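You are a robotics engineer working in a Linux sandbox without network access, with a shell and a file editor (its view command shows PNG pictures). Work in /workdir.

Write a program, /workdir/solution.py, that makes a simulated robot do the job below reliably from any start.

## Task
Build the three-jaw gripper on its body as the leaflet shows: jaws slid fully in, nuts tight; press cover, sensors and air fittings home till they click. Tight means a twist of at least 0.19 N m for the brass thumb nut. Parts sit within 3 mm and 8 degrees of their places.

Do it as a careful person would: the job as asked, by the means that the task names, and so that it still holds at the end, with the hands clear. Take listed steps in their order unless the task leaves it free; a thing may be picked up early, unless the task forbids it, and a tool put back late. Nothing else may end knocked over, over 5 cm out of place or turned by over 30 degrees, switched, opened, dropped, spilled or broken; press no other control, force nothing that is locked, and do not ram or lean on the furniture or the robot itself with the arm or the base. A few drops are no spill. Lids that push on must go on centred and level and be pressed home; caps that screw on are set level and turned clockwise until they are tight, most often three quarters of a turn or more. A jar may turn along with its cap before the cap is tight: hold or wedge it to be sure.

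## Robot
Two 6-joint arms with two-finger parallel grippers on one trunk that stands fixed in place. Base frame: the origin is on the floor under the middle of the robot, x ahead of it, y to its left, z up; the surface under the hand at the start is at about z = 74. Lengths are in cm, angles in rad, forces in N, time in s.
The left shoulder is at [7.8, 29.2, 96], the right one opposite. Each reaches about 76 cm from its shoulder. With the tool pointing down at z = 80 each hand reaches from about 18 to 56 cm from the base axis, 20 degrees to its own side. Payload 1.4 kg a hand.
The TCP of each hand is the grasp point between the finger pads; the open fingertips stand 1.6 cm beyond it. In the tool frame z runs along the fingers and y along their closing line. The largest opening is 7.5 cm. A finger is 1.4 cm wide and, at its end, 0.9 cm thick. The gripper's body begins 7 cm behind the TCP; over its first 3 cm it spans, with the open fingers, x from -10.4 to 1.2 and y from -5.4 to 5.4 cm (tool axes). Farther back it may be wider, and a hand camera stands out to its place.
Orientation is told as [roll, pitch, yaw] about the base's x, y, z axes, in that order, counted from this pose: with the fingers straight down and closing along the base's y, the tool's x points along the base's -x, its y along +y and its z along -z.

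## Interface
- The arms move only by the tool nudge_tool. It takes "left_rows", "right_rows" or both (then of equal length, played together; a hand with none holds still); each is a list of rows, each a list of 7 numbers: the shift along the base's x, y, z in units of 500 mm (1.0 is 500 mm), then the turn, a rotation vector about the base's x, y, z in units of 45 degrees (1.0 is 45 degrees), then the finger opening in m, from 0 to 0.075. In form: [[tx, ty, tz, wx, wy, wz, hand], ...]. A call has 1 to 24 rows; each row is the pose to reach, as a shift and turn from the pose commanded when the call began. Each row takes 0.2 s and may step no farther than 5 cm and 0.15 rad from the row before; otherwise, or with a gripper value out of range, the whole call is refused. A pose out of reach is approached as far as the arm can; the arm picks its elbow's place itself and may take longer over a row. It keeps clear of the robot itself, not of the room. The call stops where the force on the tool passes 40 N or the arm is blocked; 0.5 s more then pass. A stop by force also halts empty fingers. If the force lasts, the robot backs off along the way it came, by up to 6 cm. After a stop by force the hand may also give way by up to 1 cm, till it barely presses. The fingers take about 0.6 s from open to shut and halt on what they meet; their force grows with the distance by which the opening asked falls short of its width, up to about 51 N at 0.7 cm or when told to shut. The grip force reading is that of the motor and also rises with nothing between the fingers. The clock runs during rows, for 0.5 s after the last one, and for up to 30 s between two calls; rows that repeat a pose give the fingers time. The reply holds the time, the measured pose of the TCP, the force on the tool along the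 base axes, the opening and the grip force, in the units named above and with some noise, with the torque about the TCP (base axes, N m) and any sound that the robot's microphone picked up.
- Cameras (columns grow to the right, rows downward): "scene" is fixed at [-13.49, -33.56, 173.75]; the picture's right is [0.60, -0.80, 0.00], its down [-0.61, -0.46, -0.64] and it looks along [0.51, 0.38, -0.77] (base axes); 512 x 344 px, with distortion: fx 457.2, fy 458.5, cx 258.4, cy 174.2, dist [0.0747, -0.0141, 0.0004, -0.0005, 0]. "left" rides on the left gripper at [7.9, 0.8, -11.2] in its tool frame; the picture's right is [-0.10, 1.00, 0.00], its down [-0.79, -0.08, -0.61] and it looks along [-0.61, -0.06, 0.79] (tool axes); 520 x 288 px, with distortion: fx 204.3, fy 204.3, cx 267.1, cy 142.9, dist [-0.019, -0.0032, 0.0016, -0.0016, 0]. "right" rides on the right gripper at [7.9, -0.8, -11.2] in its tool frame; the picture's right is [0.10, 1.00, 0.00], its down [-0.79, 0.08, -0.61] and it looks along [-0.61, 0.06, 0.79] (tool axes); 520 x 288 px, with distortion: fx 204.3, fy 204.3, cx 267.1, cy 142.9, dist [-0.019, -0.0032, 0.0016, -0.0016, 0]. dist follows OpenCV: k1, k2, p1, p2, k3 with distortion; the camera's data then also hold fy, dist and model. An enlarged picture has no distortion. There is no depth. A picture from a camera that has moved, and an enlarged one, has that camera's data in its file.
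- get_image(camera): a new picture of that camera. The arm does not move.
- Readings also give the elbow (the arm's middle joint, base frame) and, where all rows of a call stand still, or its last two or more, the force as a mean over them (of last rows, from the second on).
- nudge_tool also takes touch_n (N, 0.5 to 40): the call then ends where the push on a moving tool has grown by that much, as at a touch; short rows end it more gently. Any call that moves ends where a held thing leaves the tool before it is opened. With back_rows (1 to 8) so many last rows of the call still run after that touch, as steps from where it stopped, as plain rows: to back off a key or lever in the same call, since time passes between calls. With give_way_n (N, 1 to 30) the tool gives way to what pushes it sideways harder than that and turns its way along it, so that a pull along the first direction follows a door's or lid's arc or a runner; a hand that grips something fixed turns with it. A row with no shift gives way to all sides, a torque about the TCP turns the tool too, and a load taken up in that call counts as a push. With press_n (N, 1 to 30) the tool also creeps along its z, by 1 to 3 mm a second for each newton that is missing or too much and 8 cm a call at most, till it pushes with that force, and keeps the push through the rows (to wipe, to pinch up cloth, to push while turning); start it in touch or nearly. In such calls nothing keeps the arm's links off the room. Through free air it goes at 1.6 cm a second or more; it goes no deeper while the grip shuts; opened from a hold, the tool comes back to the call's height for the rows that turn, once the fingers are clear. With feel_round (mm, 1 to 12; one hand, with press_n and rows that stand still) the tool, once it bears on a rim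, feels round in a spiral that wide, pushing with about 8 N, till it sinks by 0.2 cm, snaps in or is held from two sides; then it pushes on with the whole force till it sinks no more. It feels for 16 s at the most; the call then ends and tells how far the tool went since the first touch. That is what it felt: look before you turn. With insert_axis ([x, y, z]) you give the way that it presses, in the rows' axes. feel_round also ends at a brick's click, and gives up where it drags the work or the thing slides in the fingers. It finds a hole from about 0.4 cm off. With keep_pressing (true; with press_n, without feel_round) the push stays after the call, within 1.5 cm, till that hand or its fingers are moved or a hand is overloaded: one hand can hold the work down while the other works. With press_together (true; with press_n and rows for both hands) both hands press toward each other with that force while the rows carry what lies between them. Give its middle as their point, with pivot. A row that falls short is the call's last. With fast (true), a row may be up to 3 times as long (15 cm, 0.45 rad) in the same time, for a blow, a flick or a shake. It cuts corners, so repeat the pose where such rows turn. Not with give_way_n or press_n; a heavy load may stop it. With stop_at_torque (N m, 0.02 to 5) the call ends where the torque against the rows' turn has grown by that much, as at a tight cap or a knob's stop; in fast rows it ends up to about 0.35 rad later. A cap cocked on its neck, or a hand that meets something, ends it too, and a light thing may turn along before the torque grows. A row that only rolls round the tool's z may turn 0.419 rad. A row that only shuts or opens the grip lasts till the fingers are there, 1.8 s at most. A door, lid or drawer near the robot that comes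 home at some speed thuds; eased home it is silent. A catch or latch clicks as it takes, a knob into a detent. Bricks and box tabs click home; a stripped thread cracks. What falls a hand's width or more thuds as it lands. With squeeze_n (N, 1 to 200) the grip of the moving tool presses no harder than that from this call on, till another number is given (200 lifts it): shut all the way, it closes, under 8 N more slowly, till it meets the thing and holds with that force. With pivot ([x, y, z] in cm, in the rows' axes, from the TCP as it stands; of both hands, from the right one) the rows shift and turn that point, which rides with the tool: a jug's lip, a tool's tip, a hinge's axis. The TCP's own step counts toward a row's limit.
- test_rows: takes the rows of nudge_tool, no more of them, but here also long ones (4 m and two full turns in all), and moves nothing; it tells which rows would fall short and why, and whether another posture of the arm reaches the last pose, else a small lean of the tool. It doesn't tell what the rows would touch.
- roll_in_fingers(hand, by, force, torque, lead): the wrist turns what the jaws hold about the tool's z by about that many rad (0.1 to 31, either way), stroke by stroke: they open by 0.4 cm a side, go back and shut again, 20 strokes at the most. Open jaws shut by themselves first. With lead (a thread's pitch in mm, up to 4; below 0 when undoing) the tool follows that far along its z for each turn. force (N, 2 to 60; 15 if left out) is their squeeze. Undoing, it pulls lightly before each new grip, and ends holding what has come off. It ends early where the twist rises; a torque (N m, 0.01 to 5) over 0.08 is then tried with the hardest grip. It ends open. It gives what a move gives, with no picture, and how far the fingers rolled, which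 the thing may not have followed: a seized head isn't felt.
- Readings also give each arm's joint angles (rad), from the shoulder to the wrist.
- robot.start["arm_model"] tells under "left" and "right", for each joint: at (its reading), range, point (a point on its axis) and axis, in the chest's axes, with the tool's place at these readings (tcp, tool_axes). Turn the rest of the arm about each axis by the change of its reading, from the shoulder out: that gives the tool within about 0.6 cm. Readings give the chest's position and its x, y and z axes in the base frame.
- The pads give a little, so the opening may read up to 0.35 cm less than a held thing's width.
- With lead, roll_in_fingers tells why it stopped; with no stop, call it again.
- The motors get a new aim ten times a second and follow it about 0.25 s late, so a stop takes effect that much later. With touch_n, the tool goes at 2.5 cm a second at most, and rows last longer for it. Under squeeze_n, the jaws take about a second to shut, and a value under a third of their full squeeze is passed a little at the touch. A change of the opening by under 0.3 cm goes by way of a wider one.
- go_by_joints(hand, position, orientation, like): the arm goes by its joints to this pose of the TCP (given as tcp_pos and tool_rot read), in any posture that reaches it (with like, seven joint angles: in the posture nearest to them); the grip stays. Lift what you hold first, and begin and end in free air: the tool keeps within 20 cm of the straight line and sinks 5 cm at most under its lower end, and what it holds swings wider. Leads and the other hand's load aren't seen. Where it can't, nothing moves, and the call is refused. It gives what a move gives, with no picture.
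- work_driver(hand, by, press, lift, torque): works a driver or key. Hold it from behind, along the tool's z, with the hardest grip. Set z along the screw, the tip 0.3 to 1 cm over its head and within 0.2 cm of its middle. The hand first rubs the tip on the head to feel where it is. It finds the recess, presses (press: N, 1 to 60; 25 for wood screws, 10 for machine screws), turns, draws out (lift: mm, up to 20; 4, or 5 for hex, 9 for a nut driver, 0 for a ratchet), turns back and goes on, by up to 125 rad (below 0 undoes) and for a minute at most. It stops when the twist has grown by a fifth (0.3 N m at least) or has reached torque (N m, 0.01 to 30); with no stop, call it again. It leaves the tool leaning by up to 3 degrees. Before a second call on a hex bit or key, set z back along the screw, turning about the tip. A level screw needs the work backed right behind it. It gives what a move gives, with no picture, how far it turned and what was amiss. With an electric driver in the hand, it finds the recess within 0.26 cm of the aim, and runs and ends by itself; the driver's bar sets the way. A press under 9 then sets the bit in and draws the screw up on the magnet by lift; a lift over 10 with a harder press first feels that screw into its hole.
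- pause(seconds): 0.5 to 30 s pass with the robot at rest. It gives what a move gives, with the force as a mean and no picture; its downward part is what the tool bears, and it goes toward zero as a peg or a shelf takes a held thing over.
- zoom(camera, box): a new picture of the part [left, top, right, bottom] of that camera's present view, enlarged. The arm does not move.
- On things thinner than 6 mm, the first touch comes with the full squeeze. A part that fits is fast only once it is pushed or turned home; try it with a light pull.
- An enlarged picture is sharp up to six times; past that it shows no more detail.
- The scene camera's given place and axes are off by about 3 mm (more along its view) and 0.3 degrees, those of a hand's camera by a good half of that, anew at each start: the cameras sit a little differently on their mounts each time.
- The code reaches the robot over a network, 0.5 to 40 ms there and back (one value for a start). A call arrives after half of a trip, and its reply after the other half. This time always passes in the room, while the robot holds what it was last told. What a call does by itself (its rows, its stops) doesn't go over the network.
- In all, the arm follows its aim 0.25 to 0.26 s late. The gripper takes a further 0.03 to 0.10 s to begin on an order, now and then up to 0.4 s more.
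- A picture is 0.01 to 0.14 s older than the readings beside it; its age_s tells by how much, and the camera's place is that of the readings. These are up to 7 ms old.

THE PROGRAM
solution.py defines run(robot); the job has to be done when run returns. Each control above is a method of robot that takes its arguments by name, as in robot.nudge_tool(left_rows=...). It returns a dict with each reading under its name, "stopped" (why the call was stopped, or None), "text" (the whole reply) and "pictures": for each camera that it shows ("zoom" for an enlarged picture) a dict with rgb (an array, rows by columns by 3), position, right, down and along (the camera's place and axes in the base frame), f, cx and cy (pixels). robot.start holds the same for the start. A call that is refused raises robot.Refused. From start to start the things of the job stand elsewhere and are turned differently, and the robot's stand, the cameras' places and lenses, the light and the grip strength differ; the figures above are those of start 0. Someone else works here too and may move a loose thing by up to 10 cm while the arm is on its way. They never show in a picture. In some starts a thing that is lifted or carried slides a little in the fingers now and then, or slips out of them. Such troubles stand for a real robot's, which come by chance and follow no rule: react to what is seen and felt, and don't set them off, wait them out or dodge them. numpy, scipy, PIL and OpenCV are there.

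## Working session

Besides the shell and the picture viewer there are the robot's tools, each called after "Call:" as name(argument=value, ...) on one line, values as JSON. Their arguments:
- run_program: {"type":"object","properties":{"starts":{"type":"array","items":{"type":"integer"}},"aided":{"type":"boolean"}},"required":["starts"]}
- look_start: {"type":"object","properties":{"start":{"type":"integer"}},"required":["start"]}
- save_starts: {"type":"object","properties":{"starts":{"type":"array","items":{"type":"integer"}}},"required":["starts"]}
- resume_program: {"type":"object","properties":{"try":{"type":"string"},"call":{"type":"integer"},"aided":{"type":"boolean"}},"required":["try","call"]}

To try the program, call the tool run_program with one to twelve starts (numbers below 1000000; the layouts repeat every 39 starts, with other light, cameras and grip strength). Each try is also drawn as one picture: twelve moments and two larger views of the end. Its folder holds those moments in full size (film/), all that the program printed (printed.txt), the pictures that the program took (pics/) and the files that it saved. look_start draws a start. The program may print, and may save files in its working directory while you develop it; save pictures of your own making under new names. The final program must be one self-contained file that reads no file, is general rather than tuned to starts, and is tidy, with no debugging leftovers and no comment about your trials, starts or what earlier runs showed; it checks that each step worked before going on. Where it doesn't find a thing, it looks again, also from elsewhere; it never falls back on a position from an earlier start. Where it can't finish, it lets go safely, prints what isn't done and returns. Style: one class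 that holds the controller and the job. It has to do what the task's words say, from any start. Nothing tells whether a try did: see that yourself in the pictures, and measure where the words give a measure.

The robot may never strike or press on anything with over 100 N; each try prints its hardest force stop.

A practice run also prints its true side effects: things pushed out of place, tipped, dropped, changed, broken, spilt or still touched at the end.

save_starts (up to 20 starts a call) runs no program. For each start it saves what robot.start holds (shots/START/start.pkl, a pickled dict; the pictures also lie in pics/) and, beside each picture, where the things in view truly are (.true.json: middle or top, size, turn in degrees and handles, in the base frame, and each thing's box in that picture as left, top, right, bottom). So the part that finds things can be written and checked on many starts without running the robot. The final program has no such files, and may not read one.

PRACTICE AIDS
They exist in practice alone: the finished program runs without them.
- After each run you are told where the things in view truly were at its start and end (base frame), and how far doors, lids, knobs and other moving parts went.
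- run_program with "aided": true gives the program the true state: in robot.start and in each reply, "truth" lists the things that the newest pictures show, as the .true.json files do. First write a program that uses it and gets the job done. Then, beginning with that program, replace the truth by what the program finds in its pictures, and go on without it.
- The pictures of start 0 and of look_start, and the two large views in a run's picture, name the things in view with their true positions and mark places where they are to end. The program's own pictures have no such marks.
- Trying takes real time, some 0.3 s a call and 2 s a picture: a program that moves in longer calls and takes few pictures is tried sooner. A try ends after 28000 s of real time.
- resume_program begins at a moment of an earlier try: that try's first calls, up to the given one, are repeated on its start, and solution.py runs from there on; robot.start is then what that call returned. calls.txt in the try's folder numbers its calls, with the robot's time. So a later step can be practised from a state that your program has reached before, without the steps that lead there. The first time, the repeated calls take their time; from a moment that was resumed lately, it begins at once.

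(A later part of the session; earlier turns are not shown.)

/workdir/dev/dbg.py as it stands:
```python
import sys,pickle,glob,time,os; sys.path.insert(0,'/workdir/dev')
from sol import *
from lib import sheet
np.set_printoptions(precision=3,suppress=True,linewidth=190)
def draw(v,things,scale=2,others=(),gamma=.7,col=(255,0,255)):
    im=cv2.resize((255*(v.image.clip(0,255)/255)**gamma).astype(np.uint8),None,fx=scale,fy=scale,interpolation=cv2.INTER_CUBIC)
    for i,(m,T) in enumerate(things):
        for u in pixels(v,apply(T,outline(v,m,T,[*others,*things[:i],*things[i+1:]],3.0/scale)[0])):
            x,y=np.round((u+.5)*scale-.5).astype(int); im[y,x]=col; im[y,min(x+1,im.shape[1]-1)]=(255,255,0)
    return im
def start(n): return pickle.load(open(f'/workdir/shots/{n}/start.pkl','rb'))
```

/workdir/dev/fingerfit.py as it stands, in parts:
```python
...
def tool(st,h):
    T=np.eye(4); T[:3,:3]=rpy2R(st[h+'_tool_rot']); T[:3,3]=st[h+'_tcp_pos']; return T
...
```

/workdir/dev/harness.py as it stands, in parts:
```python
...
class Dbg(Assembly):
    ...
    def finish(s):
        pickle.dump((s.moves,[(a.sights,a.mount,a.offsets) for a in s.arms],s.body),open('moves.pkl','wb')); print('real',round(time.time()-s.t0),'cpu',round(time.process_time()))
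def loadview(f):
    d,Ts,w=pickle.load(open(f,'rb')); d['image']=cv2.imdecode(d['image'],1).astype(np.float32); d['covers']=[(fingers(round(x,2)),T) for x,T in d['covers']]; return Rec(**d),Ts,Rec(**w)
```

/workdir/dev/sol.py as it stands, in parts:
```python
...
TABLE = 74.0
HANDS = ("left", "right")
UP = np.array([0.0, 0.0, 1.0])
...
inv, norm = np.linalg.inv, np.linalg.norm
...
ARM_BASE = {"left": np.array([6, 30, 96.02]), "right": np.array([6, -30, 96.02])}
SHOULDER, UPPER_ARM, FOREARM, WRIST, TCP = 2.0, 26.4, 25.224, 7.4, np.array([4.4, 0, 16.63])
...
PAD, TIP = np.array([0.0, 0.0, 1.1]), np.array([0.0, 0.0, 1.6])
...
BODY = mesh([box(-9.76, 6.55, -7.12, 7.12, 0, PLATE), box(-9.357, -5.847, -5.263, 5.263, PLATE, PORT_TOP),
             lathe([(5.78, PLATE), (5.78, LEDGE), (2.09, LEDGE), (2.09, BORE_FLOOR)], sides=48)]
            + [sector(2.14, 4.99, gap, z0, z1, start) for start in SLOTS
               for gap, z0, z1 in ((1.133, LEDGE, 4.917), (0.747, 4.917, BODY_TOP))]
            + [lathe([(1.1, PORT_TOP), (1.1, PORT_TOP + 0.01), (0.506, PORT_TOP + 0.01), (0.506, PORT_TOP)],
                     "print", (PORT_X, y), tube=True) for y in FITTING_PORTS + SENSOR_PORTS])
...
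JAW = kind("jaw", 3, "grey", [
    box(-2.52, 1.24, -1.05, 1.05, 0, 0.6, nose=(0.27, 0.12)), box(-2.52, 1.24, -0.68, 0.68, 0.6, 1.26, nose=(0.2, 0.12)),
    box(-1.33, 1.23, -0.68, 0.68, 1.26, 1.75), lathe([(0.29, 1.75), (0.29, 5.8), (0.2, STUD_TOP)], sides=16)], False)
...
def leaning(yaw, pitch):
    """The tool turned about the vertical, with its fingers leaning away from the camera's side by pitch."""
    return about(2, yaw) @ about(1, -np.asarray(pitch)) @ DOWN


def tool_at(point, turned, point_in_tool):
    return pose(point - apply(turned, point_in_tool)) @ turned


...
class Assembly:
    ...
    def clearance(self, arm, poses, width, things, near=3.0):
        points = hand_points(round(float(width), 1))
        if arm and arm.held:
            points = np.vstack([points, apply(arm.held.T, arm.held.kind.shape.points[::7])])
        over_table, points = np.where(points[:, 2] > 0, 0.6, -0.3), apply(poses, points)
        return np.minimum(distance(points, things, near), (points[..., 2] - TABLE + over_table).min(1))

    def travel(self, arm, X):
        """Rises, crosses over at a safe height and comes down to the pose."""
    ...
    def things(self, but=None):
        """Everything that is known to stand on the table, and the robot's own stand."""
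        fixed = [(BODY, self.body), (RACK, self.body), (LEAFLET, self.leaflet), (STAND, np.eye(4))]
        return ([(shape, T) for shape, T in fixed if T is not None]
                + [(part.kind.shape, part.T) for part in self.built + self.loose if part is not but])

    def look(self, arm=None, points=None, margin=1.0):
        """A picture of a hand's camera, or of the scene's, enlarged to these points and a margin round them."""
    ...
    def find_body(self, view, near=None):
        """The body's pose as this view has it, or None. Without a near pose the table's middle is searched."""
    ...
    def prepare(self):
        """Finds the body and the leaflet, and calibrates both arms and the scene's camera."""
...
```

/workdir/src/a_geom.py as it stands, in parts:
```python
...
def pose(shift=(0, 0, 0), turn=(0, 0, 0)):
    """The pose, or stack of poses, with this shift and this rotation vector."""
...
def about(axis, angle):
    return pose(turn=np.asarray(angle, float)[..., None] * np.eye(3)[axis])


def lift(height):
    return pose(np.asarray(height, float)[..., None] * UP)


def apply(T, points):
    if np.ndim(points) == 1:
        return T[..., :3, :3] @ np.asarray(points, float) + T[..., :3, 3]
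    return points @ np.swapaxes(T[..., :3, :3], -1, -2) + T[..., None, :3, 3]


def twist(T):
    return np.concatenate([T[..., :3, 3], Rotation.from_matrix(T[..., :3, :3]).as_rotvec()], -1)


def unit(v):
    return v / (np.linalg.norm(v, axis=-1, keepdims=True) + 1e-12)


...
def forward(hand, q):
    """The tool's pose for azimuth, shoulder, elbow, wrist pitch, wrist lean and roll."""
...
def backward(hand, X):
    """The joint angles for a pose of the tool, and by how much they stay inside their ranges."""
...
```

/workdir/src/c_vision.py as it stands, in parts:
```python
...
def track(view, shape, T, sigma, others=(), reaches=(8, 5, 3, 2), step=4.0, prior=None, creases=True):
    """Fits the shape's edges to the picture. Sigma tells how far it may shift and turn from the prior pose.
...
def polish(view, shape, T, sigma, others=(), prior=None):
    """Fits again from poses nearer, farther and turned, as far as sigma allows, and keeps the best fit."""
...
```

```bash
cd /workdir/dev; cat > t5.py <<'E'
from harness import *
for f in sorted(glob.glob(f'/workdir/runs/{sys.argv[1]}/v/*_held.pkl')+glob.glob(f'/workdir/runs/{sys.argv[1]}/v/*_between.pkl')):
    v,Ts,w=loadview(f); tool=v.covers[0][1]; T=Ts[0]; pin=np.array([0,0,2.75]); oth=[(BODY,w.body)]
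    out=[]
    ray=unit(apply(T,pin)-v.T[:3,3])
    for d in (-.5,-.25,0,.25,.5):
        G,s=track(v,JAW.shape,pose(d*ray)@T,(.15,.15,.15,.05,.05,.1),oth,(5,3,2,2),3); out.append(f'{apply(inv(tool)@G,pin)[2]:.2f}:{s:.2f}')
    G,s=polish(v,JAW.shape,T,np.array((.25,.25,.25,.04,.04,.1)),oth)
    print(f[-16:],apply(inv(tool)@T,pin),apply(inv(tool)@G,pin),round(s,2),out)
E
python3 t5.py 021_start12
```

```text
/097_between.pkl [ 0.043 -0.116  1.075] [ 0.057 -0.118  1.047] 0.66 ['0.83:0.55', '0.98:0.61', '1.05:0.66', '1.10:0.63', '1.21:0.56']
2/v/098_held.pkl [0.043 0.001 1.02 ] [0.05  0.001 1.006] 0.55 ['0.77:0.45', '0.99:0.55', '1.01:0.55', '1.04:0.53', '1.30:0.49']
2/v/100_held.pkl [ 0.053 -0.002  1.   ] [ 0.052 -0.005  0.993] 0.54 ['0.77:0.48', '0.94:0.53', '0.98:0.52', '1.03:0.54', '1.29:0.53']
/108_between.pkl [0.241 0.02  1.02 ] [0.255 0.024 0.974] 0.83 ['0.80:0.81', '0.91:0.82', '0.95:0.81', '1.01:0.76', '1.30:0.74']
2/v/109_held.pkl [0.264 0.02  0.951] [0.265 0.02  0.953] 0.82 ['0.73:0.77', '0.92:0.81', '0.94:0.82', '0.99:0.81', '1.22:0.76']
2/v/111_held.pkl [0.249 0.017 0.976] [0.251 0.018 0.972] 0.82 ['0.71:0.75', '0.96:0.81', '0.98:0.81', '0.99:0.81', '1.31:0.79']
/117_between.pkl [ 0.049 -0.06   1.043] [-0.135 -0.078  1.376] 0.45 ['0.75:0.44', '0.94:0.40', '1.12:0.41', '1.35:0.44', '1.50:0.44']
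2/v/118_held.pkl [0.201 0.025 0.987] [0.262 0.031 0.91 ] 0.76 ['0.62:0.65', '0.91:0.76', '0.98:0.74', '1.09:0.72', '1.23:0.70']
/122_between.pkl [-0.202 -0.094  1.207] [-0.297 -0.105  1.454] 0.8 ['1.06:0.57', '1.32:0.76', '1.40:0.78', '1.52:0.76', '1.78:0.80']
2/v/123_held.pkl [-0.316  0.018  1.228] [-0.401 -0.007  1.576] 0.8 ['1.04:0.55', '1.22:0.68', '1.30:0.70', '1.41:0.70', '1.64:0.71']
2/v/125_held.pkl [-0.33   0.022  1.306] [-0.336  0.021  1.321] 0.77 ['1.02:0.60', '1.16:0.71', '1.33:0.76', '1.45:0.74', '1.68:0.73']
```

```bash
cd /workdir/dev; cat > sag.py <<'E'
from harness import *
def gravity(q,com=(-4.,0,-10.)):
    X=forward('left',q); X[...,:3,3]-=ARM_BASE['left']; az=q[...,0]; R=about(2,-az)@X
    c=apply(R,np.array(com)); w=apply(R,-TCP); a1=q[...,1]; a2=a1+q[...,2]; a3=a2+q[...,3]
    x1=SHOULDER; x2=x1+UPPER_ARM*np.sin(a1); x3=x2+FOREARM*np.sin(a2); mh=.9
    t3=mh*(c[...,0]-x3)+.8*.8*(w[...,0]-x3); t2=t3+(mh+.8)*(x3-x2)+1.*(x3-x2)/2; t1=t2+(mh+1.8)*(x2-x1)+1.45*(x2-x1)/2
    F=np.cross(c-w,(0,0,-mh)); ax4=np.stack([np.cos(a3),0*a3,-np.sin(a3)],-1); ax5=-R[...,:3,2]
    return np.stack([0*t1,t1,t2,t3,(F*ax4).sum(-1),(F*ax5).sum(-1)],-1)*.0981
data=[]
for run in sys.argv[1:]:
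    f=f'/workdir/runs/{run}/moves.pkl'
    if os.path.exists(f):
        _,arms,body=pickle.load(open(f,'rb'))
        if all(len(a[0])>=4 for a in arms): data.append((run,arms,body))
mid=lift(4.)
def model(q,g):
    t=gravity(q,(g[10],0,-10.)); return t*np.r_[0,g[:5]]+np.r_[0,0,0,g[5:8]]*np.tanh(t/.05)
def res(x,free,g0):
    g=g0.copy(); g[free]=x[:len(free)]; out=[]
    for (run,arms,body),p in zip(data,x[len(free):].reshape(-1,15)):
        B=pose((p[0],p[1],TABLE),p[2]*UP)@mid; out.append(np.r_[p[3:]/.05,p[2]/.005])
        for hand,(sights,mount,_),off in zip(HANDS,arms,p[3:].reshape(2,6)):
            q,seen=map(np.array,zip(*sights)); q=q+off
            out.append(np.ravel(twist(inv(B)@forward(hand,q+model(q,g))@mount@seen@mid)/(.1,.1,.1,.006,.006,.006)))
    return np.concatenate(out)
g0=np.r_[np.zeros(10),-4.]
for free in ([],[0,1,2],[0,1,2,3,4],[0,1,2,3,4,5,6,7],[0,1,2,3,4,5,6,7,10]):
    x=np.r_[g0[free],np.concatenate([np.r_[b[:2,3],0,a[0][2],a[1][2]] for _,a,b in data])]
    f=least_squares(res,x,args=(free,g0),loss='soft_l1',f_scale=2,x_scale='jac',max_nfev=25)
    print(free,np.round(f.x[:len(free)],4).tolist(),'cost',round(f.cost),'rms',np.sqrt(np.mean(f.fun**2)).round(2),f.x[len(free):].reshape(-1,15)[:,:2].round(2).tolist())
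print([d[0] for d in data]); print(gravity(np.array([s[0] for s in data[-1][1][0][0]])).round(2))
E
python3 sag.py 013_start5 014_start0 014_start7 014_start16 014_start35 015_start12
```

```text
Traceback (most recent call last):
  File "/workdir/dev/sag.py", line 13, in <module>
    _,arms,body=pickle.load(open(f,'rb'))
    ^^^^^^^^^^^
ValueError: too many values to unpack (expected 3)
```

```bash
cd /workdir/dev; python3 sag.py 014_start0 014_start7 014_start16 014_start35 015_start12 2>&1 | tail -22
```

```text
Traceback (most recent call last):
  File "/workdir/dev/sag.py", line 13, in <module>
    _,arms,body=pickle.load(open(f,'rb'))
    ^^^^^^^^^^^
ValueError: too many values to unpack (expected 3)
```

```bash
cd /workdir && cat > solution.py <<'E'
import sys; sys.path.insert(0,'/workdir/dev')
from harness import *
def run(robot):
    s=Dbg(robot); rng=np.random.default_rng(1)
    try:
        s.prepare()
        for arm in s.arms[::-1]:
            n=0
            for k in range(400):
                X=tool_at(apply(s.body,np.r_[rng.uniform(-6,4),rng.uniform(-4,4),rng.uniform(10,13)]),leaning(rng.uniform(-2.6,2.6),rng.uniform(-.25,.65)),TIP)
                if backward(arm.hand,X)[1]<.1 or s.clearance(None,X[None],7.5,s.things())[0]<2.5: continue
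                s.travel(arm,X); T=s.find_body(s.look(arm,apply(s.body,BODY.points[:16]),.3),s.body)
                if T is not None: arm.sights.append((arm.q-arm.offsets,inv(arm.tool@arm.mount)@T))
                n+=1
                if n==12: break
    except Exception: traceback.print_exc(file=sys.stdout)
    s.finish()
E
```

```text
(no output)
```

Call:
run_program(starts=[12,3,17])

```text
start 12: the program ran to its end; ended at 158 s after 82 calls; force stops 0; side effects: none; picture: runs/022_start12/film.png
truly, at the start (base frame, cm): red buffer ring middle [35.5, 21.6, 74.6], turned 115.0 degrees; steel piston middle [38.9, 12.9, 75.7], turned 12.0 degrees; dark steel jaw middle [26.2, 7.2, 76.9], turned -152.0 degrees; blue stepped block middle [48.8, 32.1, 75.1], turned 33.0 degrees; green grip sleeve middle [42.3, -34.7, 75.1], turned 52.0 degrees; dark steel jaw middle [35.0, 47.5, 76.9], turned -175.0 degrees; blue stepped block middle [53.6, 12.6, 75.1], turned -51.0 degrees; green grip sleeve middle [63.9, -35.9, 75.1], turned 7.0 degrees; dark steel jaw middle [55.4, -0.7, 76.9], turned 147.0 degrees; blue stepped block middle [33.1, 34.1, 75.1], turned -12.0 degrees; green grip sleeve middle [54.5, -11.6, 75.1], turned -166.0 degrees; black round cover middle [23.5, -5.1, 74.7], turned 3.0 degrees; brass thumb nut middle [29.7, -36.6, 74.7], turned 12.0 degrees; brass thumb nut middle [38.0, -14.5, 74.7], turned 146.0 degrees; brass thumb nut middle [23.5, -24.8, 74.7], turned -152.0 degrees; orange sensor middle [42.4, -15.0, 76.7], turned -63.0 degrees
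truly, at the end (base frame, cm): red buffer ring middle [35.5, 21.6, 74.6], turned 115.0 degrees; steel piston middle [38.9, 12.9, 75.7], turned 12.0 degrees; dark steel jaw middle [26.2, 7.2, 76.9], turned -152.0 degrees; blue stepped block middle [48.8, 32.1, 75.1], turned 33.0 degrees; green grip sleeve middle [42.3, -34.7, 75.1], turned 52.0 degrees; dark steel jaw middle [35.0, 47.5, 76.9], turned -175.0 degrees; blue stepped block middle [53.6, 12.6, 75.1], turned -51.0 degrees; green grip sleeve middle [63.9, -35.9, 75.1], turned 7.0 degrees; dark steel jaw middle [55.4, -0.7, 76.9], turned 147.0 degrees; blue stepped block middle [33.1, 34.1, 75.1], turned -12.0 degrees; green grip sleeve middle [54.5, -11.6, 75.1], turned -166.0 degrees; black round cover middle [23.5, -5.1, 74.7], turned 3.0 degrees; brass thumb nut middle [29.7, -36.6, 74.7], turned 12.0 degrees; brass thumb nut middle [38.0, -14.5, 74.7], turned 146.0 degrees; brass thumb nut middle [23.5, -24.8, 74.7], turned -152.0 degrees; orange sensor middle [42.4, -15.0, 76.7], turned -63.0 degrees
real 185 cpu 34

start 3: the program ran to its end; ended at 110 s after 75 calls; force stops 0; side effects: none; picture: runs/022_start3/film.png
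truly, at the start (base frame, cm): red buffer ring middle [50.4, 4.3, 74.6], turned 51.0 degrees; steel piston middle [38.5, 29.7, 75.7], turned -126.0 degrees; dark steel jaw middle [44.1, 49.8, 76.9], turned -88.0 degrees; blue stepped block middle [41.0, 41.8, 75.1], turned -159.0 degrees; green grip sleeve middle [64.6, -12.5, 75.1], turned 82.0 degrees; dark steel jaw middle [31.8, 4.2, 76.9], turned 23.0 degrees; blue stepped block middle [38.2, 49.3, 75.1], turned 20.0 degrees; green grip sleeve middle [40.8, -10.6, 75.1], turned 36.0 degrees; dark steel jaw middle [47.8, 35.8, 76.9], turned -153.0 degrees; blue stepped block middle [30.6, 52.8, 75.1], turned -69.0 degrees; green grip sleeve middle [59.9, 2.0, 75.1], turned 121.0 degrees; black round cover middle [57.4, 23.8, 74.7], turned -172.0 degrees; brass thumb nut middle [39.3, -21.5, 74.7], turned 27.0 degrees; brass thumb nut middle [45.7, -10.6, 74.7], turned 15.0 degrees; brass thumb nut middle [30.4, 19.1, 74.7], turned -79.0 degrees; orange sensor middle [59.8, 11.6, 76.7], turned -98.0 degrees
truly, at the end (base frame, cm): red buffer ring middle [50.4, 4.3, 74.6], turned 51.0 degrees; steel piston middle [38.5, 29.7, 75.7], turned -126.0 degrees; dark steel jaw middle [44.1, 49.8, 76.9], turned -88.0 degrees; blue stepped block middle [41.0, 41.8, 75.1], turned -159.0 degrees; green grip sleeve middle [64.6, -12.5, 75.1], turned 82.0 degrees; dark steel jaw middle [31.8, 4.2, 76.9], turned 23.0 degrees; blue stepped block middle [38.2, 49.3, 75.1], turned 20.0 degrees; green grip sleeve middle [40.8, -10.6, 75.1], turned 36.0 degrees; dark steel jaw middle [47.8, 35.8, 76.9], turned -153.0 degrees; blue stepped block middle [30.6, 52.8, 75.1], turned -69.0 degrees; green grip sleeve middle [59.9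, 2.0, 75.1], turned 121.0 degrees; black round cover middle [57.4, 23.8, 74.7], turned -172.0 degrees; brass thumb nut middle [39.3, -21.5, 74.7], turned 27.0 degrees; brass thumb nut middle [45.7, -10.6, 74.7], turned 15.0 degrees; brass thumb nut middle [30.4, 19.1, 74.7], turned -79.0 degrees; orange sensor middle [59.8, 11.6, 76.7], turned -98.0 degrees
real 148 cpu 30

start 17: the program ran to its end; ended at 161 s after 84 calls; force stops 0; side effects: none; picture: runs/022_start17/film.png
truly, at the start (base frame, cm): red buffer ring middle [33.9, 41.3, 74.6], turned -39.0 degrees; steel piston middle [42.1, 15.7, 75.7], turned 19.0 degrees; dark steel jaw middle [30.5, 19.8, 76.9], turned -47.0 degrees; blue stepped block middle [49.2, 22.3, 75.1], turned -84.0 degrees; green grip sleeve middle [28.2, -39.4, 75.1], turned -112.0 degrees; dark steel jaw middle [19.9, 20.6, 76.9], turned -44.0 degrees; blue stepped block middle [40.1, 42.2, 75.1], turned 104.0 degrees; green grip sleeve middle [34.3, -32.8, 75.1], turned 45.0 degrees; dark steel jaw middle [23.3, -2.1, 76.9], turned 109.0 degrees; blue stepped block middle [35.9, 32.7, 75.1], turned 40.0 degrees; green grip sleeve middle [23.9, -15.3, 75.1], turned -174.0 degrees; black round cover middle [42.7, 28.5, 74.7], turned 163.0 degrees; brass thumb nut middle [28.6, -29.8, 74.7], turned 125.0 degrees; brass thumb nut middle [32.0, -23.8, 74.7], turned -86.0 degrees; brass thumb nut middle [51.9, -7.0, 74.7], turned 125.0 degrees; orange sensor middle [33.8, -10.7, 76.7], turned -134.0 degrees
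truly, at the end (base frame, cm): red buffer ring middle [33.9, 41.3, 74.6], turned -39.0 degrees; steel piston middle [42.1, 15.7, 75.7], turned 19.0 degrees; dark steel jaw middle [30.5, 19.8, 76.9], turned -47.0 degrees; blue stepped block middle [49.2, 22.3, 75.1], turned -84.0 degrees; green grip sleeve middle [28.2, -39.4, 75.1], turned -112.0 degrees; dark steel jaw middle [19.9, 20.6, 76.9], turned -44.0 degrees; blue stepped block middle [40.1, 42.2, 75.1], turned 104.0 degrees; green grip sleeve middle [34.3, -32.8, 75.1], turned 45.0 degrees; dark steel jaw middle [23.3, -2.1, 76.9], turned 109.0 degrees; blue stepped block middle [35.9, 32.7, 75.1], turned 40.0 degrees; green grip sleeve middle [23.9, -15.3, 75.1], turned -174.0 degrees; black round cover middle [42.7, 28.5, 74.7], turned 163.0 degrees; brass thumb nut middle [28.6, -29.8, 74.7], turned 125.0 degrees; brass thumb nut middle [32.0, -23.8, 74.7], turned -86.0 degrees; brass thumb nut middle [51.9, -7.0, 74.7], turned 125.0 degrees; orange sensor middle [33.8, -10.7, 76.7], turned -134.0 degrees
real 183 cpu 31
```

```bash
cd /workdir/dev; python3 sag.py 022_start12 022_start3 022_start17 2>&1 | tail -24
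```

```text
[] [] cost 220 rms 0.91 [[43.21, 0.17], [49.14, 15.23], [38.93, 0.18]]
[0, 1, 2] [0.0005, -0.0008, 0.0039] cost 214 rms 0.9 [[43.16, 0.17], [49.09, 15.24], [38.88, 0.16]]
[0, 1, 2, 3, 4] [0.0003, -0.0021, 0.0049, -0.0086, -2.0197] cost 209 rms 0.89 [[43.25, 0.19], [49.16, 15.24], [38.98, 0.18]]
[0, 1, 2, 3, 4, 5, 6, 7] [0.0004, 0.0009, 0.0007, -0.0166, -16419.9287, 0.0019, 0.0016, 821.2549] cost 204 rms 0.88 [[43.2, 0.13], [49.15, 15.21], [38.95, 0.17]]
[0, 1, 2, 3, 4, 5, 6, 7, 10] [0.0004, 0.0021, -0.0005, -0.0148, -472.1508, 0.0025, 0.0009, 23.6637, -3.2024] cost 201 rms 0.87 [[43.2, 0.11], [49.15, 15.19], [38.97, 0.17]]
['022_start12', '022_start3', '022_start17']
[[ 0.    5.53  6.06  0.94 -0.   -0.  ]
 [ 0.   11.57  5.42 -0.02  0.04 -0.  ]
 [ 0.   11.67  5.39 -0.04 -0.   -0.  ]
 [ 0.    8.53  5.44  0.33 -0.26 -0.  ]
 [ 0.    8.6   5.31  0.41  0.28 -0.  ]
 [ 0.   10.38  5.25 -0.02 -0.04 -0.  ]
 [ 0.   11.    5.56  0.22  0.02 -0.  ]
 [ 0.   12.53  5.45  0.02  0.01 -0.  ]
 [ 0.   11.47  5.39 -0.02 -0.06 -0.  ]
 [ 0.   10.17  5.33  0.14  0.09 -0.  ]
 [ 0.   10.63  5.78  0.62  0.17 -0.  ]
 [ 0.    9.94  5.21 -0.05 -0.07  0.  ]
 [ 0.    8.92  5.68  0.67  0.24 -0.  ]
 [ 0.   12.61  5.56  0.12  0.02 -0.  ]
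 [ 0.   10.58  5.28  0.12  0.17  0.  ]
 [ 0.   11.89  5.33 -0.07 -0.04 -0.  ]
 [ 0.   10.95  5.46  0.14 -0.24 -0.  ]]
```

```bash
cd /workdir && ls && ls dev runs && wc -l dev/*.py && cat dev/a_geom.py dev/b_parts.py
```

```text
dev
pics
runs
shots
solution.py
src
start0
tmp
dev:
__pycache__
bench.py
bodies.py
bodyfit.py
bodyfit2.py
build.py
dbg.py
errfit.py
fingerfit.py
harness.py
jc.py
kin.py
layouts.py
lg.sh
lib.py
partfit.py
sag.py
sol.py
stiff.py
t1.py
t2.py
t3.py
t4.py
t5.py
tdet.py
v.py
view.py
vis.py

runs:
003_start1
004_start2
005_start2
006_start2
007_start2
008_start2
009_start2
010_start2
011_start2
011_start41
011_start5
012_start2
012_start41
013_start12
013_start5
014_start0
014_start16
014_start35
014_start7
015_start0
015_start12
016_start12
017_start12
018_start12
019_start12
020_start12
021_start12
022_start12
022_start17
022_start3
    29 dev/bench.py
    24 dev/bodies.py
    23 dev/bodyfit.py
    42 dev/bodyfit2.py
     4 dev/build.py
    11 dev/dbg.py
    36 dev/errfit.py
    41 dev/fingerfit.py
    38 dev/harness.py
    26 dev/jc.py
    38 dev/kin.py
    24 dev/layouts.py
    63 dev/lib.py
    51 dev/partfit.py
    31 dev/sag.py
  1269 dev/sol.py
    15 dev/stiff.py
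    22 dev/t1.py
    10 dev/t2.py
    11 dev/t3.py
    19 dev/t4.py
     9 dev/t5.py
    18 dev/tdet.py
     7 dev/v.py
     7 dev/view.py
   138 dev/vis.py
  2006 totalcat: dev/a_geom.py: No such file or directory
cat: dev/b_parts.py: No such file or directory
```

```bash
cd /workdir && cat dev/c_vision.py dev/d_detect.py
```

```text
cat: dev/c_vision.py: No such file or directory
cat: dev/d_detect.py: No such file or directory
```

```bash
cd /workdir && ls src && wc -l src/* && cat src/a_geom.py src/b_parts.py
```

```text
a_geom.py
b_parts.py
c_vision.py
d_detect.py
e_robot.py
f_map.py
g_skills.py
  217 src/a_geom.py
   73 src/b_parts.py
  239 src/c_vision.py
   88 src/d_detect.py
  303 src/e_robot.py
  250 src/f_map.py
   99 src/g_skills.py
 1269 total
"""Builds the three-jaw gripper of the leaflet. Lengths are in cm, angles in rad.

Every part is known by a small mesh. It is found by its colour and located by fitting the mesh's edges to a
picture. The arms' joint offsets are calibrated on the gripper's body, and each part is measured again in the
hand, together with its place, before it is put in.
"""
from functools import lru_cache
from types import SimpleNamespace

import cv2
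import numpy as np
from scipy.optimize import least_squares
from scipy.spatial.transform import Rotation

TABLE = 74.0
HANDS = ("left", "right")
UP = np.array([0.0, 0.0, 1.0])
DOWN = np.diag([-1.0, 1.0, -1.0, 1.0])
Rec = type("Rec", (SimpleNamespace,), {"__eq__": object.__eq__, "__ne__": object.__ne__, "__hash__": object.__hash__})


# ---------------------------------------------------------------------------------------------------- poses

def pose(shift=(0, 0, 0), turn=(0, 0, 0)):
    """The pose, or stack of poses, with this shift and this rotation vector."""
    shift, turn = np.broadcast_arrays(np.asarray(shift, float), np.asarray(turn, float))
    T = np.zeros(shift.shape[:-1] + (4, 4))
    T[..., :3, :3] = Rotation.from_rotvec(turn.reshape(-1, 3).copy()).as_matrix().reshape(T[..., :3, :3].shape)
    T[..., :3, 3], T[..., 3, 3] = shift, 1
    return T


def about(axis, angle):
    return pose(turn=np.asarray(angle, float)[..., None] * np.eye(3)[axis])


def lift(height):
    return pose(np.asarray(height, float)[..., None] * UP)


def apply(T, points):
    if np.ndim(points) == 1:
        return T[..., :3, :3] @ np.asarray(points, float) + T[..., :3, 3]
    return points @ np.swapaxes(T[..., :3, :3], -1, -2) + T[..., None, :3, 3]


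def twist(T):
    return np.concatenate([T[..., :3, 3], Rotation.from_matrix(T[..., :3, :3]).as_rotvec()], -1)


def unit(v):
    return v / (np.linalg.norm(v, axis=-1, keepdims=True) + 1e-12)


def swing(a, b):
    """The shortest rotation vector that takes direction a to direction b."""
    return unit(np.cross(a, b)) * np.arctan2(np.linalg.norm(np.cross(a, b)), np.dot(a, b))


inv, norm = np.linalg.inv, np.linalg.norm


# ------------------------------------------------------------------------------------------------- the arms

ARM_BASE = {"left": np.array([6, 30, 96.02]), "right": np.array([6, -30, 96.02])}
SHOULDER, UPPER_ARM, FOREARM, WRIST, TCP = 2.0, 26.4, 25.224, 7.4, np.array([4.4, 0, 16.63])
JOINT_MIN = np.array([-2.5, -1.536, 0.06, -4.437, -1.536, -2.059])
JOINT_MAX = np.array([2.5, 2.059, 2.81, -1.365, 1.536, 2.059])


def forward(hand, q):
    """The tool's pose for azimuth, shoulder, elbow, wrist pitch, wrist lean and roll."""
    azimuth, shoulder, elbow, wrist, lean, roll = np.moveaxis(q, -1, 0)
    links = ((UPPER_ARM, shoulder), (FOREARM, shoulder + elbow), (WRIST, shoulder + elbow + wrist + np.pi))
    out = SHOULDER + sum(length * np.sin(angle) for length, angle in links)
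    up = sum(length * np.cos(angle) for length, angle in links)
    return (pose(ARM_BASE[hand]) @ about(2, azimuth) @ pose(np.stack([out, 0 * out, up], -1))
            @ about(1, shoulder + elbow + wrist) @ about(0, lean) @ about(2, roll) @ DOWN @ pose(TCP))


def backward(hand, X):
    """The joint angles for a pose of the tool, and by how much they stay inside their ranges."""
    centre = apply(X, -TCP) - ARM_BASE[hand]
    azimuth = np.arctan2(centre[..., 1], centre[..., 0])
    R = about(2, -azimuth) @ X @ DOWN
    pitch, lean = np.arctan2(R[..., 0, 2], R[..., 2, 2]), -np.arcsin(np.clip(R[..., 1, 2], -1, 1))
    roll = np.arctan2(R[..., 1, 0], R[..., 1, 1])
    out = np.hypot(centre[..., 0], centre[..., 1]) + WRIST * np.sin(pitch) - SHOULDER
    up = centre[..., 2] + WRIST * np.cos(pitch)
    bend = (out ** 2 + up ** 2 - UPPER_ARM ** 2 - FOREARM ** 2) / (2 * UPPER_ARM * FOREARM)
    elbow = np.arccos(np.clip(bend, -1, 1))
    shoulder = np.arctan2(out, up) - np.arctan2(FOREARM * np.sin(elbow), UPPER_ARM + FOREARM * np.cos(elbow))
    q = np.stack([azimuth, shoulder, elbow, pitch - shoulder - elbow, lean, roll], -1)
    room = np.minimum(q - JOINT_MIN, JOINT_MAX - q) * (1, 1, 0.5, 1, 1, 1)
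    return q, room.min(-1) - np.maximum(bend - 1, 0)


def jacobian(hand, q, point):
    """How a point that rides with the tool shifts, and how the tool turns, with each joint."""
    X, moved = forward(hand, q), forward(hand, q + 1e-5 * np.eye(6))
    return np.hstack([apply(moved, point) - apply(X, point), twist(moved @ inv(X))[:, 3:]]).T / 1e-5


# --------------------------------------------------------------------------------------------------- shapes
# A solid's hull is a list of upright boxes with rounded corners: middle, half sizes, corner radius.

def loft(rings, colour="grey", hull=(), tube=False):
    rings = np.asarray(rings, float)
    count, around = rings.shape[:2]
    i, j = np.meshgrid(np.arange(count if tube else count - 1), np.arange(around), indexing="ij")
    a, b, c, d = [(m % count * around + n % around).ravel()
                  for m, n in ((i, j), (i, j + 1), (i + 1, j + 1), (i + 1, j))]
    faces = [np.c_[a, b, c], np.c_[a, c, d]]
    if not tube:
        k = np.arange(1, around - 1)
        faces += [np.c_[0 * k, k + 1, k], np.c_[0 * k, k, k + 1] + (count - 1) * around]
    points, faces = rings.reshape(-1, 3), np.vstack(faces)
    if np.linalg.det(points[faces]).sum() < 0:
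        faces = faces[:, ::-1]
    return Rec(points=points, faces=faces, colour=colour, hull=list(hull))


def lathe(profile, colour="grey", at=(0, 0), sides=24, tube=False):
    angle = np.arange(sides) * 2 * np.pi / sides
    rings = [np.c_[at[0] + r * np.cos(angle), at[1] + r * np.sin(angle), 0 * angle + z] for r, z in profile]
    low, high = min(z for _, z in profile), max(z for _, z in profile)
    hull = [(*at, (z0 + z1) / 2, r0, r0, (z1 - z0) / 2 + 0.05, r0)
            for (r0, z0), (r1, z1) in zip(profile, profile[1:]) if r0 == r1 and z1 - z0 > 0.05 * (high - low) + 0.02]
    return loft(rings, colour, hull, tube)


def box(x0, x1, y0, y1, z0, z1, colour="grey", nose=None):
    outline = [(x0, y0), (x1, y0), (x1, y1), (x0, y1)]
    if nose:
        outline = [(x0, y0 + nose[1]), (x0 + nose[0], y0), *outline[1:3], (x0 + nose[0], y1), (x0, y1 - nose[1])]
    hull = [((x0 + x1) / 2, (y0 + y1) / 2, (z0 + z1) / 2, (x1 - x0) / 2, (y1 - y0) / 2, (z1 - z0) / 2, 0)]
    return loft([[(x, y, z) for x, y in outline] for z in (z0, z1)], colour, hull)


def sector(inner, outer, gap, z0, z1, start):
    def arc(r, z):
        angle = start + np.linspace(np.arcsin(gap / r), 2 * np.pi / 3 - np.arcsin(gap / r), 12)
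        return np.c_[r * np.cos(angle), r * np.sin(angle), 0 * angle + z]
    hull = [(0, 0, (z0 + z1) / 2, outer, outer, (z1 - z0) / 2, outer)] if start == 0 else []
    return loft(np.stack([arc(inner, z0), arc(outer, z0), arc(outer, z1), arc(inner, z1)], 1), hull=hull)


def placed(solids, T):
    return [Rec(points=apply(T, s.points), faces=s.faces, colour=s.colour, hull=[]) for s in solids]


def mesh(solids):
    """Solids joined into one shape, with the edges that can show in a picture."""
    first = np.cumsum([0] + [len(s.points) for s in solids])
    points = np.vstack([s.points for s in solids])
    faces = np.vstack([s.faces + k for s, k in zip(solids, first)])
    normals = unit(np.cross(points[faces[:, 1]] - points[faces[:, 0]], points[faces[:, 2]] - points[faces[:, 0]]))
    edges = np.sort(np.vstack([faces[:, [0, 1]], faces[:, [1, 2]], faces[:, [2, 0]]]), 1)
    order = np.lexsort(edges.T)
    edges, sides = edges[order][::2], (order % len(faces)).reshape(-1, 2)
    bend = (normals[sides[:, 0]] * normals[sides[:, 1]]).sum(1)
    bent = bend < 0.99999
    return Rec(solids=solids, points=points, faces=faces, normals=normals, edges=edges[bent], sides=sides[bent],
               crease=bend[bent] < 0.9, colours=np.concatenate([[s.colour] * len(s.faces) for s in solids]),
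               centres=np.vstack([[s.points.mean(0)] * len(s.faces) for s in solids]),
               hull=np.array([h for s in solids for h in s.hull]).reshape(-1, 7),
               middle=(points.min(0) + points.max(0)) / 2, radius=norm(np.ptp(points, axis=0)) / 2)


def distance(points, things, near=3.0):
    """For each stack of points, how far it stays from the nearest of the things, up to `near`."""
    least = np.full(len(points), near)
    flat = points.reshape(-1, 3).astype(np.float32)
    owner = np.repeat(np.arange(len(points)), points.shape[1])
    for shape, T in things:
        local = apply(inv(T).astype(np.float32), flat)
        close = (np.abs(local - shape.middle) < np.ptp(shape.points, axis=0) / 2 + near).all(1)
        if close.any():
            d = np.abs(local[close, None] - shape.hull[:, :3]) - shape.hull[:, 3:6]
            side = d[..., :2] + shape.hull[:, 6:]
            side = norm(np.maximum(side, 0), axis=2) + np.minimum(side.max(2), 0) - shape.hull[:, 6]
            gap = np.hypot(np.maximum(side, 0), np.maximum(d[..., 2], 0)) + np.minimum(np.maximum(side, d[..., 2]), 0)
            np.minimum.at(least, owner[close], gap.min(1))
    return least


# ------------------------------------------------------------------------------------------------- the hand
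# A finger in sections along the tool's z: z, its two edges along x, its thickness.

FINGER = np.array([(1.53, -0.46, 0.60, 0.27), (0.51, -1.44, 0.59, 0.47), (-1.2, -2.58, 0.62, 0.75),
                   (-4.0, -4.47, 0.64, 1.9), (-6.8, -6.0, 1.4, 2.3)])
PAD, TIP = np.array([0.0, 0.0, 1.1]), np.array([0.0, 0.0, 1.6])


@lru_cache(64)
def fingers(width, palm=True):
    y = width / 2
    solids = [loft([[(a, s * y, z), (b, s * y, z), (b, s * (y + t), z), (a, s * (y + 0.1), z)]
                    for z, a, b, t in FINGER]) for s in (-1, 1)]
    return mesh(solids + [box(-10.4, 1.4, -6.2, 6.2, -10, -6.6)] * palm)


@lru_cache(64)
def hand_points(width):
    """Points on the fingers, the gripper's body and the camera."""
    def grid(*ranges):
        return np.stack(np.meshgrid(*[np.linspace(*r) for r in ranges]), -1).reshape(-1, 3)
    points = []
    for z in (1.53, 1.0, 0.5, -0.1, -0.8, -1.6, -2.5, -3.5, -4.6, -5.7):
        a, b, t = [np.interp(-z, -FINGER[:, 0], FINGER[:, k]) for k in (1, 2, 3)]
        for x in np.linspace(a, b + max(0, -0.1 * z), int((b - a) / 0.8) + 2):
            points += [(x, s * (width / 2 + d), z) for s in (-1, 1) for d in (0, t * np.interp(x, (a, b), (0.5, 1)))]
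    body = grid((-10.4, 1.4, 8), (-5.6, 5.6, 8), (-7, -7, 1)), grid((-10.4, 1.4, 3), (-5.6, 5.6, 3), (-10, -18, 2))
    camera = apply(pose((7.9, 0, -11.2), (0, -0.66, 0)), grid((-2.4, 2.4, 4), (-3, 3, 4), (-2.6, 0.4, 2)))
    return np.vstack([points, *body, camera])


# ------------------------------------------------------------------------------------------------ the parts
# The body's frame: the origin on the table under the bore, x away from the ports.

PLATE, BORE_FLOOR, LEDGE, BODY_TOP, PORT_TOP = 0.8, 2.2, 4.274, 5.64, 3.24
PORT_X, FITTING_PORTS, SENSOR_PORTS = -7.99, (-1.3, 1.3), (-3.9, 3.9)
SLOTS = np.arange(3) * 2 * np.pi / 3
STUD_RADIUS, STUD_TOP = 3.9, 5.9

BODY = mesh([box(-9.76, 6.55, -7.12, 7.12, 0, PLATE), box(-9.357, -5.847, -5.263, 5.263, PLATE, PORT_TOP),
             lathe([(5.78, PLATE), (5.78, LEDGE), (2.09, LEDGE), (2.09, BORE_FLOOR)], sides=48)]
            + [sector(2.14, 4.99, gap, z0, z1, start) for start in SLOTS
               for gap, z0, z1 in ((1.133, LEDGE, 4.917), (0.747, 4.917, BODY_TOP))]
            + [lathe([(1.1, PORT_TOP), (1.1, PORT_TOP + 0.01), (0.506, PORT_TOP + 0.01), (0.506, PORT_TOP)],
                     "print", (PORT_X, y), tube=True) for y in FITTING_PORTS + SENSOR_PORTS])
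RACK = mesh([box(4.6, 8.4, -34, -12.5, 0, 2.2)])
LEAFLET = mesh([loft([[(0, y, 0), (13.5, y, 27.3), (19.4, y, 0)] for y in (-21, 21)], "print",
                     [(9.7 + z / 4, 0, z / 2 + 0.7, 9.7 - z / 4, 21, z / 2 + 0.7, 0) for z in range(0, 28, 2)])])
STAND = mesh([box(-10, 16.6, -44, 44, 72, 85.7), box(-10, 7, -6, 6, 85, 130)]
             + [lathe([(5, 85), (5, 102)], at=base[:2]) for base in ARM_BASE.values()])


def kind(name, count, colour, solids, axial=True):
    return Rec(name=name, count=count, colour=colour, shape=mesh(solids), axial=axial)


RING = kind("ring", 1, "red", [
    lathe([(0.89, 0), (1.84, 0), (1.95, 0.11), (1.95, 1.09), (1.84, 1.2), (0.89, 1.2)], "red", sides=32, tube=True)])
PISTON = kind("piston", 1, "grey", [
    lathe([(1.8, 0), (2.0, 0.3), (2.0, 0.7), (1.32, 0.7), (1.32, 2.1), (0.59, 2.1), (0.59, 3.4)], sides=32)])
JAW = kind("jaw", 3, "grey", [
    box(-2.52, 1.24, -1.05, 1.05, 0, 0.6, nose=(0.27, 0.12)), box(-2.52, 1.24, -0.68, 0.68, 0.6, 1.26, nose=(0.2, 0.12)),
    box(-1.33, 1.23, -0.68, 0.68, 1.26, 1.75), lathe([(0.29, 1.75), (0.29, 5.8), (0.2, STUD_TOP)], sides=16)], False)
COVER = kind("cover", 1, "grey", [
    lathe([(2.3, 0), (2.3, 1.04), (2.22, 1.12), (1.89, 1.12), (1.89, 1.32), (1.81, 1.4)], sides=40)])
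BLOCK = kind("block", 3, "blue", [
    box(-1.21, 2.19, -1.1, 1.1, 0.18, 1.36, "blue"), box(1.34, 2.19, -1.1, 1.1, 1.36, 2.31, "blue"),
    box(-1.21, 2.19, -1.1, -0.75, 0, 0.18, "blue"), box(-1.21, 2.19, 0.75, 1.1, 0, 0.18, "blue"),
    lathe([(0.34, 1.36), (0.34, 1.365), (0.33, 1.365), (0.33, 1.36)], "blue", sides=16, tube=True)], False)
SLEEVE = kind("sleeve", 3, "green", [
    lathe([(0.33, 0), (0.93, 0), (1, 0.07), (1, 2.13), (0.93, 2.2), (0.41, 2.2), (0.33, 2.12)], "green", tube=True)])
NUT = kind("nut", 3, "brass", [
    lathe([(0.31, 0), (0.6, 0), (0.6, 0.41), (1.18, 0.41), (1.18, 1.4), (0.31, 1.4)], "brass", tube=True)])
FITTING = kind("fitting", 2, "blue", [
    lathe([(0.42, 0), (0.5, 0.08), (0.5, 1.3), (0.8, 1.3), (0.8, 2.12)]),
    lathe([(0.75, 2.12), (0.75, 3.9), (0.65, 4.0), (0.28, 4.0), (0.28, 3.5)], "blue")])
SENSOR = kind("sensor", 2, "orange", [
    lathe([(0.32, 0), (0.4, 0.08), (0.4, 1.28), (0.65, 1.28), (0.65, 2.1)]),
    lathe([(0.69, 2.1), (0.69, 4.53), (0.61, 4.61)], "orange"), lathe([(0.4, 4.61), (0.4, 5.32), (0.32, 5.4)])])
KINDS = (RING, PISTON, JAW, COVER, BLOCK, SLEEVE, NUT, FITTING, SENSOR)


def resting(kind, *downs):
    """The part's poses on a level surface, with each of these directions of its own pointing down."""
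    turns = [about(0, np.pi) if down[2] == 1 else pose(turn=swing(unit(np.array(down, float)), -UP)) for down in downs]
    return [lift(-apply(T, kind.shape.points)[:, 2].min()) @ T for T in turns]


for part, downs in ((RING, ()), (PISTON, ()), (JAW, ()), (COVER, ()), (BLOCK, ()), (SLEEVE, [(1, 0, 0)]), (NUT, ()),
                    (FITTING, [(1, 0, 0.025)]), (SENSOR, [(1, 0, 0)])):
    part.rests = resting(part, (0, 0, -1), *downs)

# Where a part may be pinched: the pads' point on it, its width there, and the turns about its axis (None: any).
RING.holds = [((0, 0, 1.15), 3.9, None)]
PISTON.holds = [((0, 0, 2.95), 1.18, None)]
JAW.holds = [((0, 0, 2.75), 0.6, None)]
COVER.holds = [((0, 0, 0.95), 4.6, None)]
BLOCK.holds = [((0.2, 0, 1.05), 2.2, (0, np.pi)), ((0.49, 0, 1.05), 3.4, (np.pi / 2, -np.pi / 2))]
SLEEVE.holds = [((0, 0, 1.6), 2.0, None)]
NUT.holds = [((0, 0, 1.05), 2.4, None)]
FITTING.holds = [((0, 0, 3.2), 1.5, None)]
SENSOR.holds = [((0, 0, 3.9), 1.38, None)]
```

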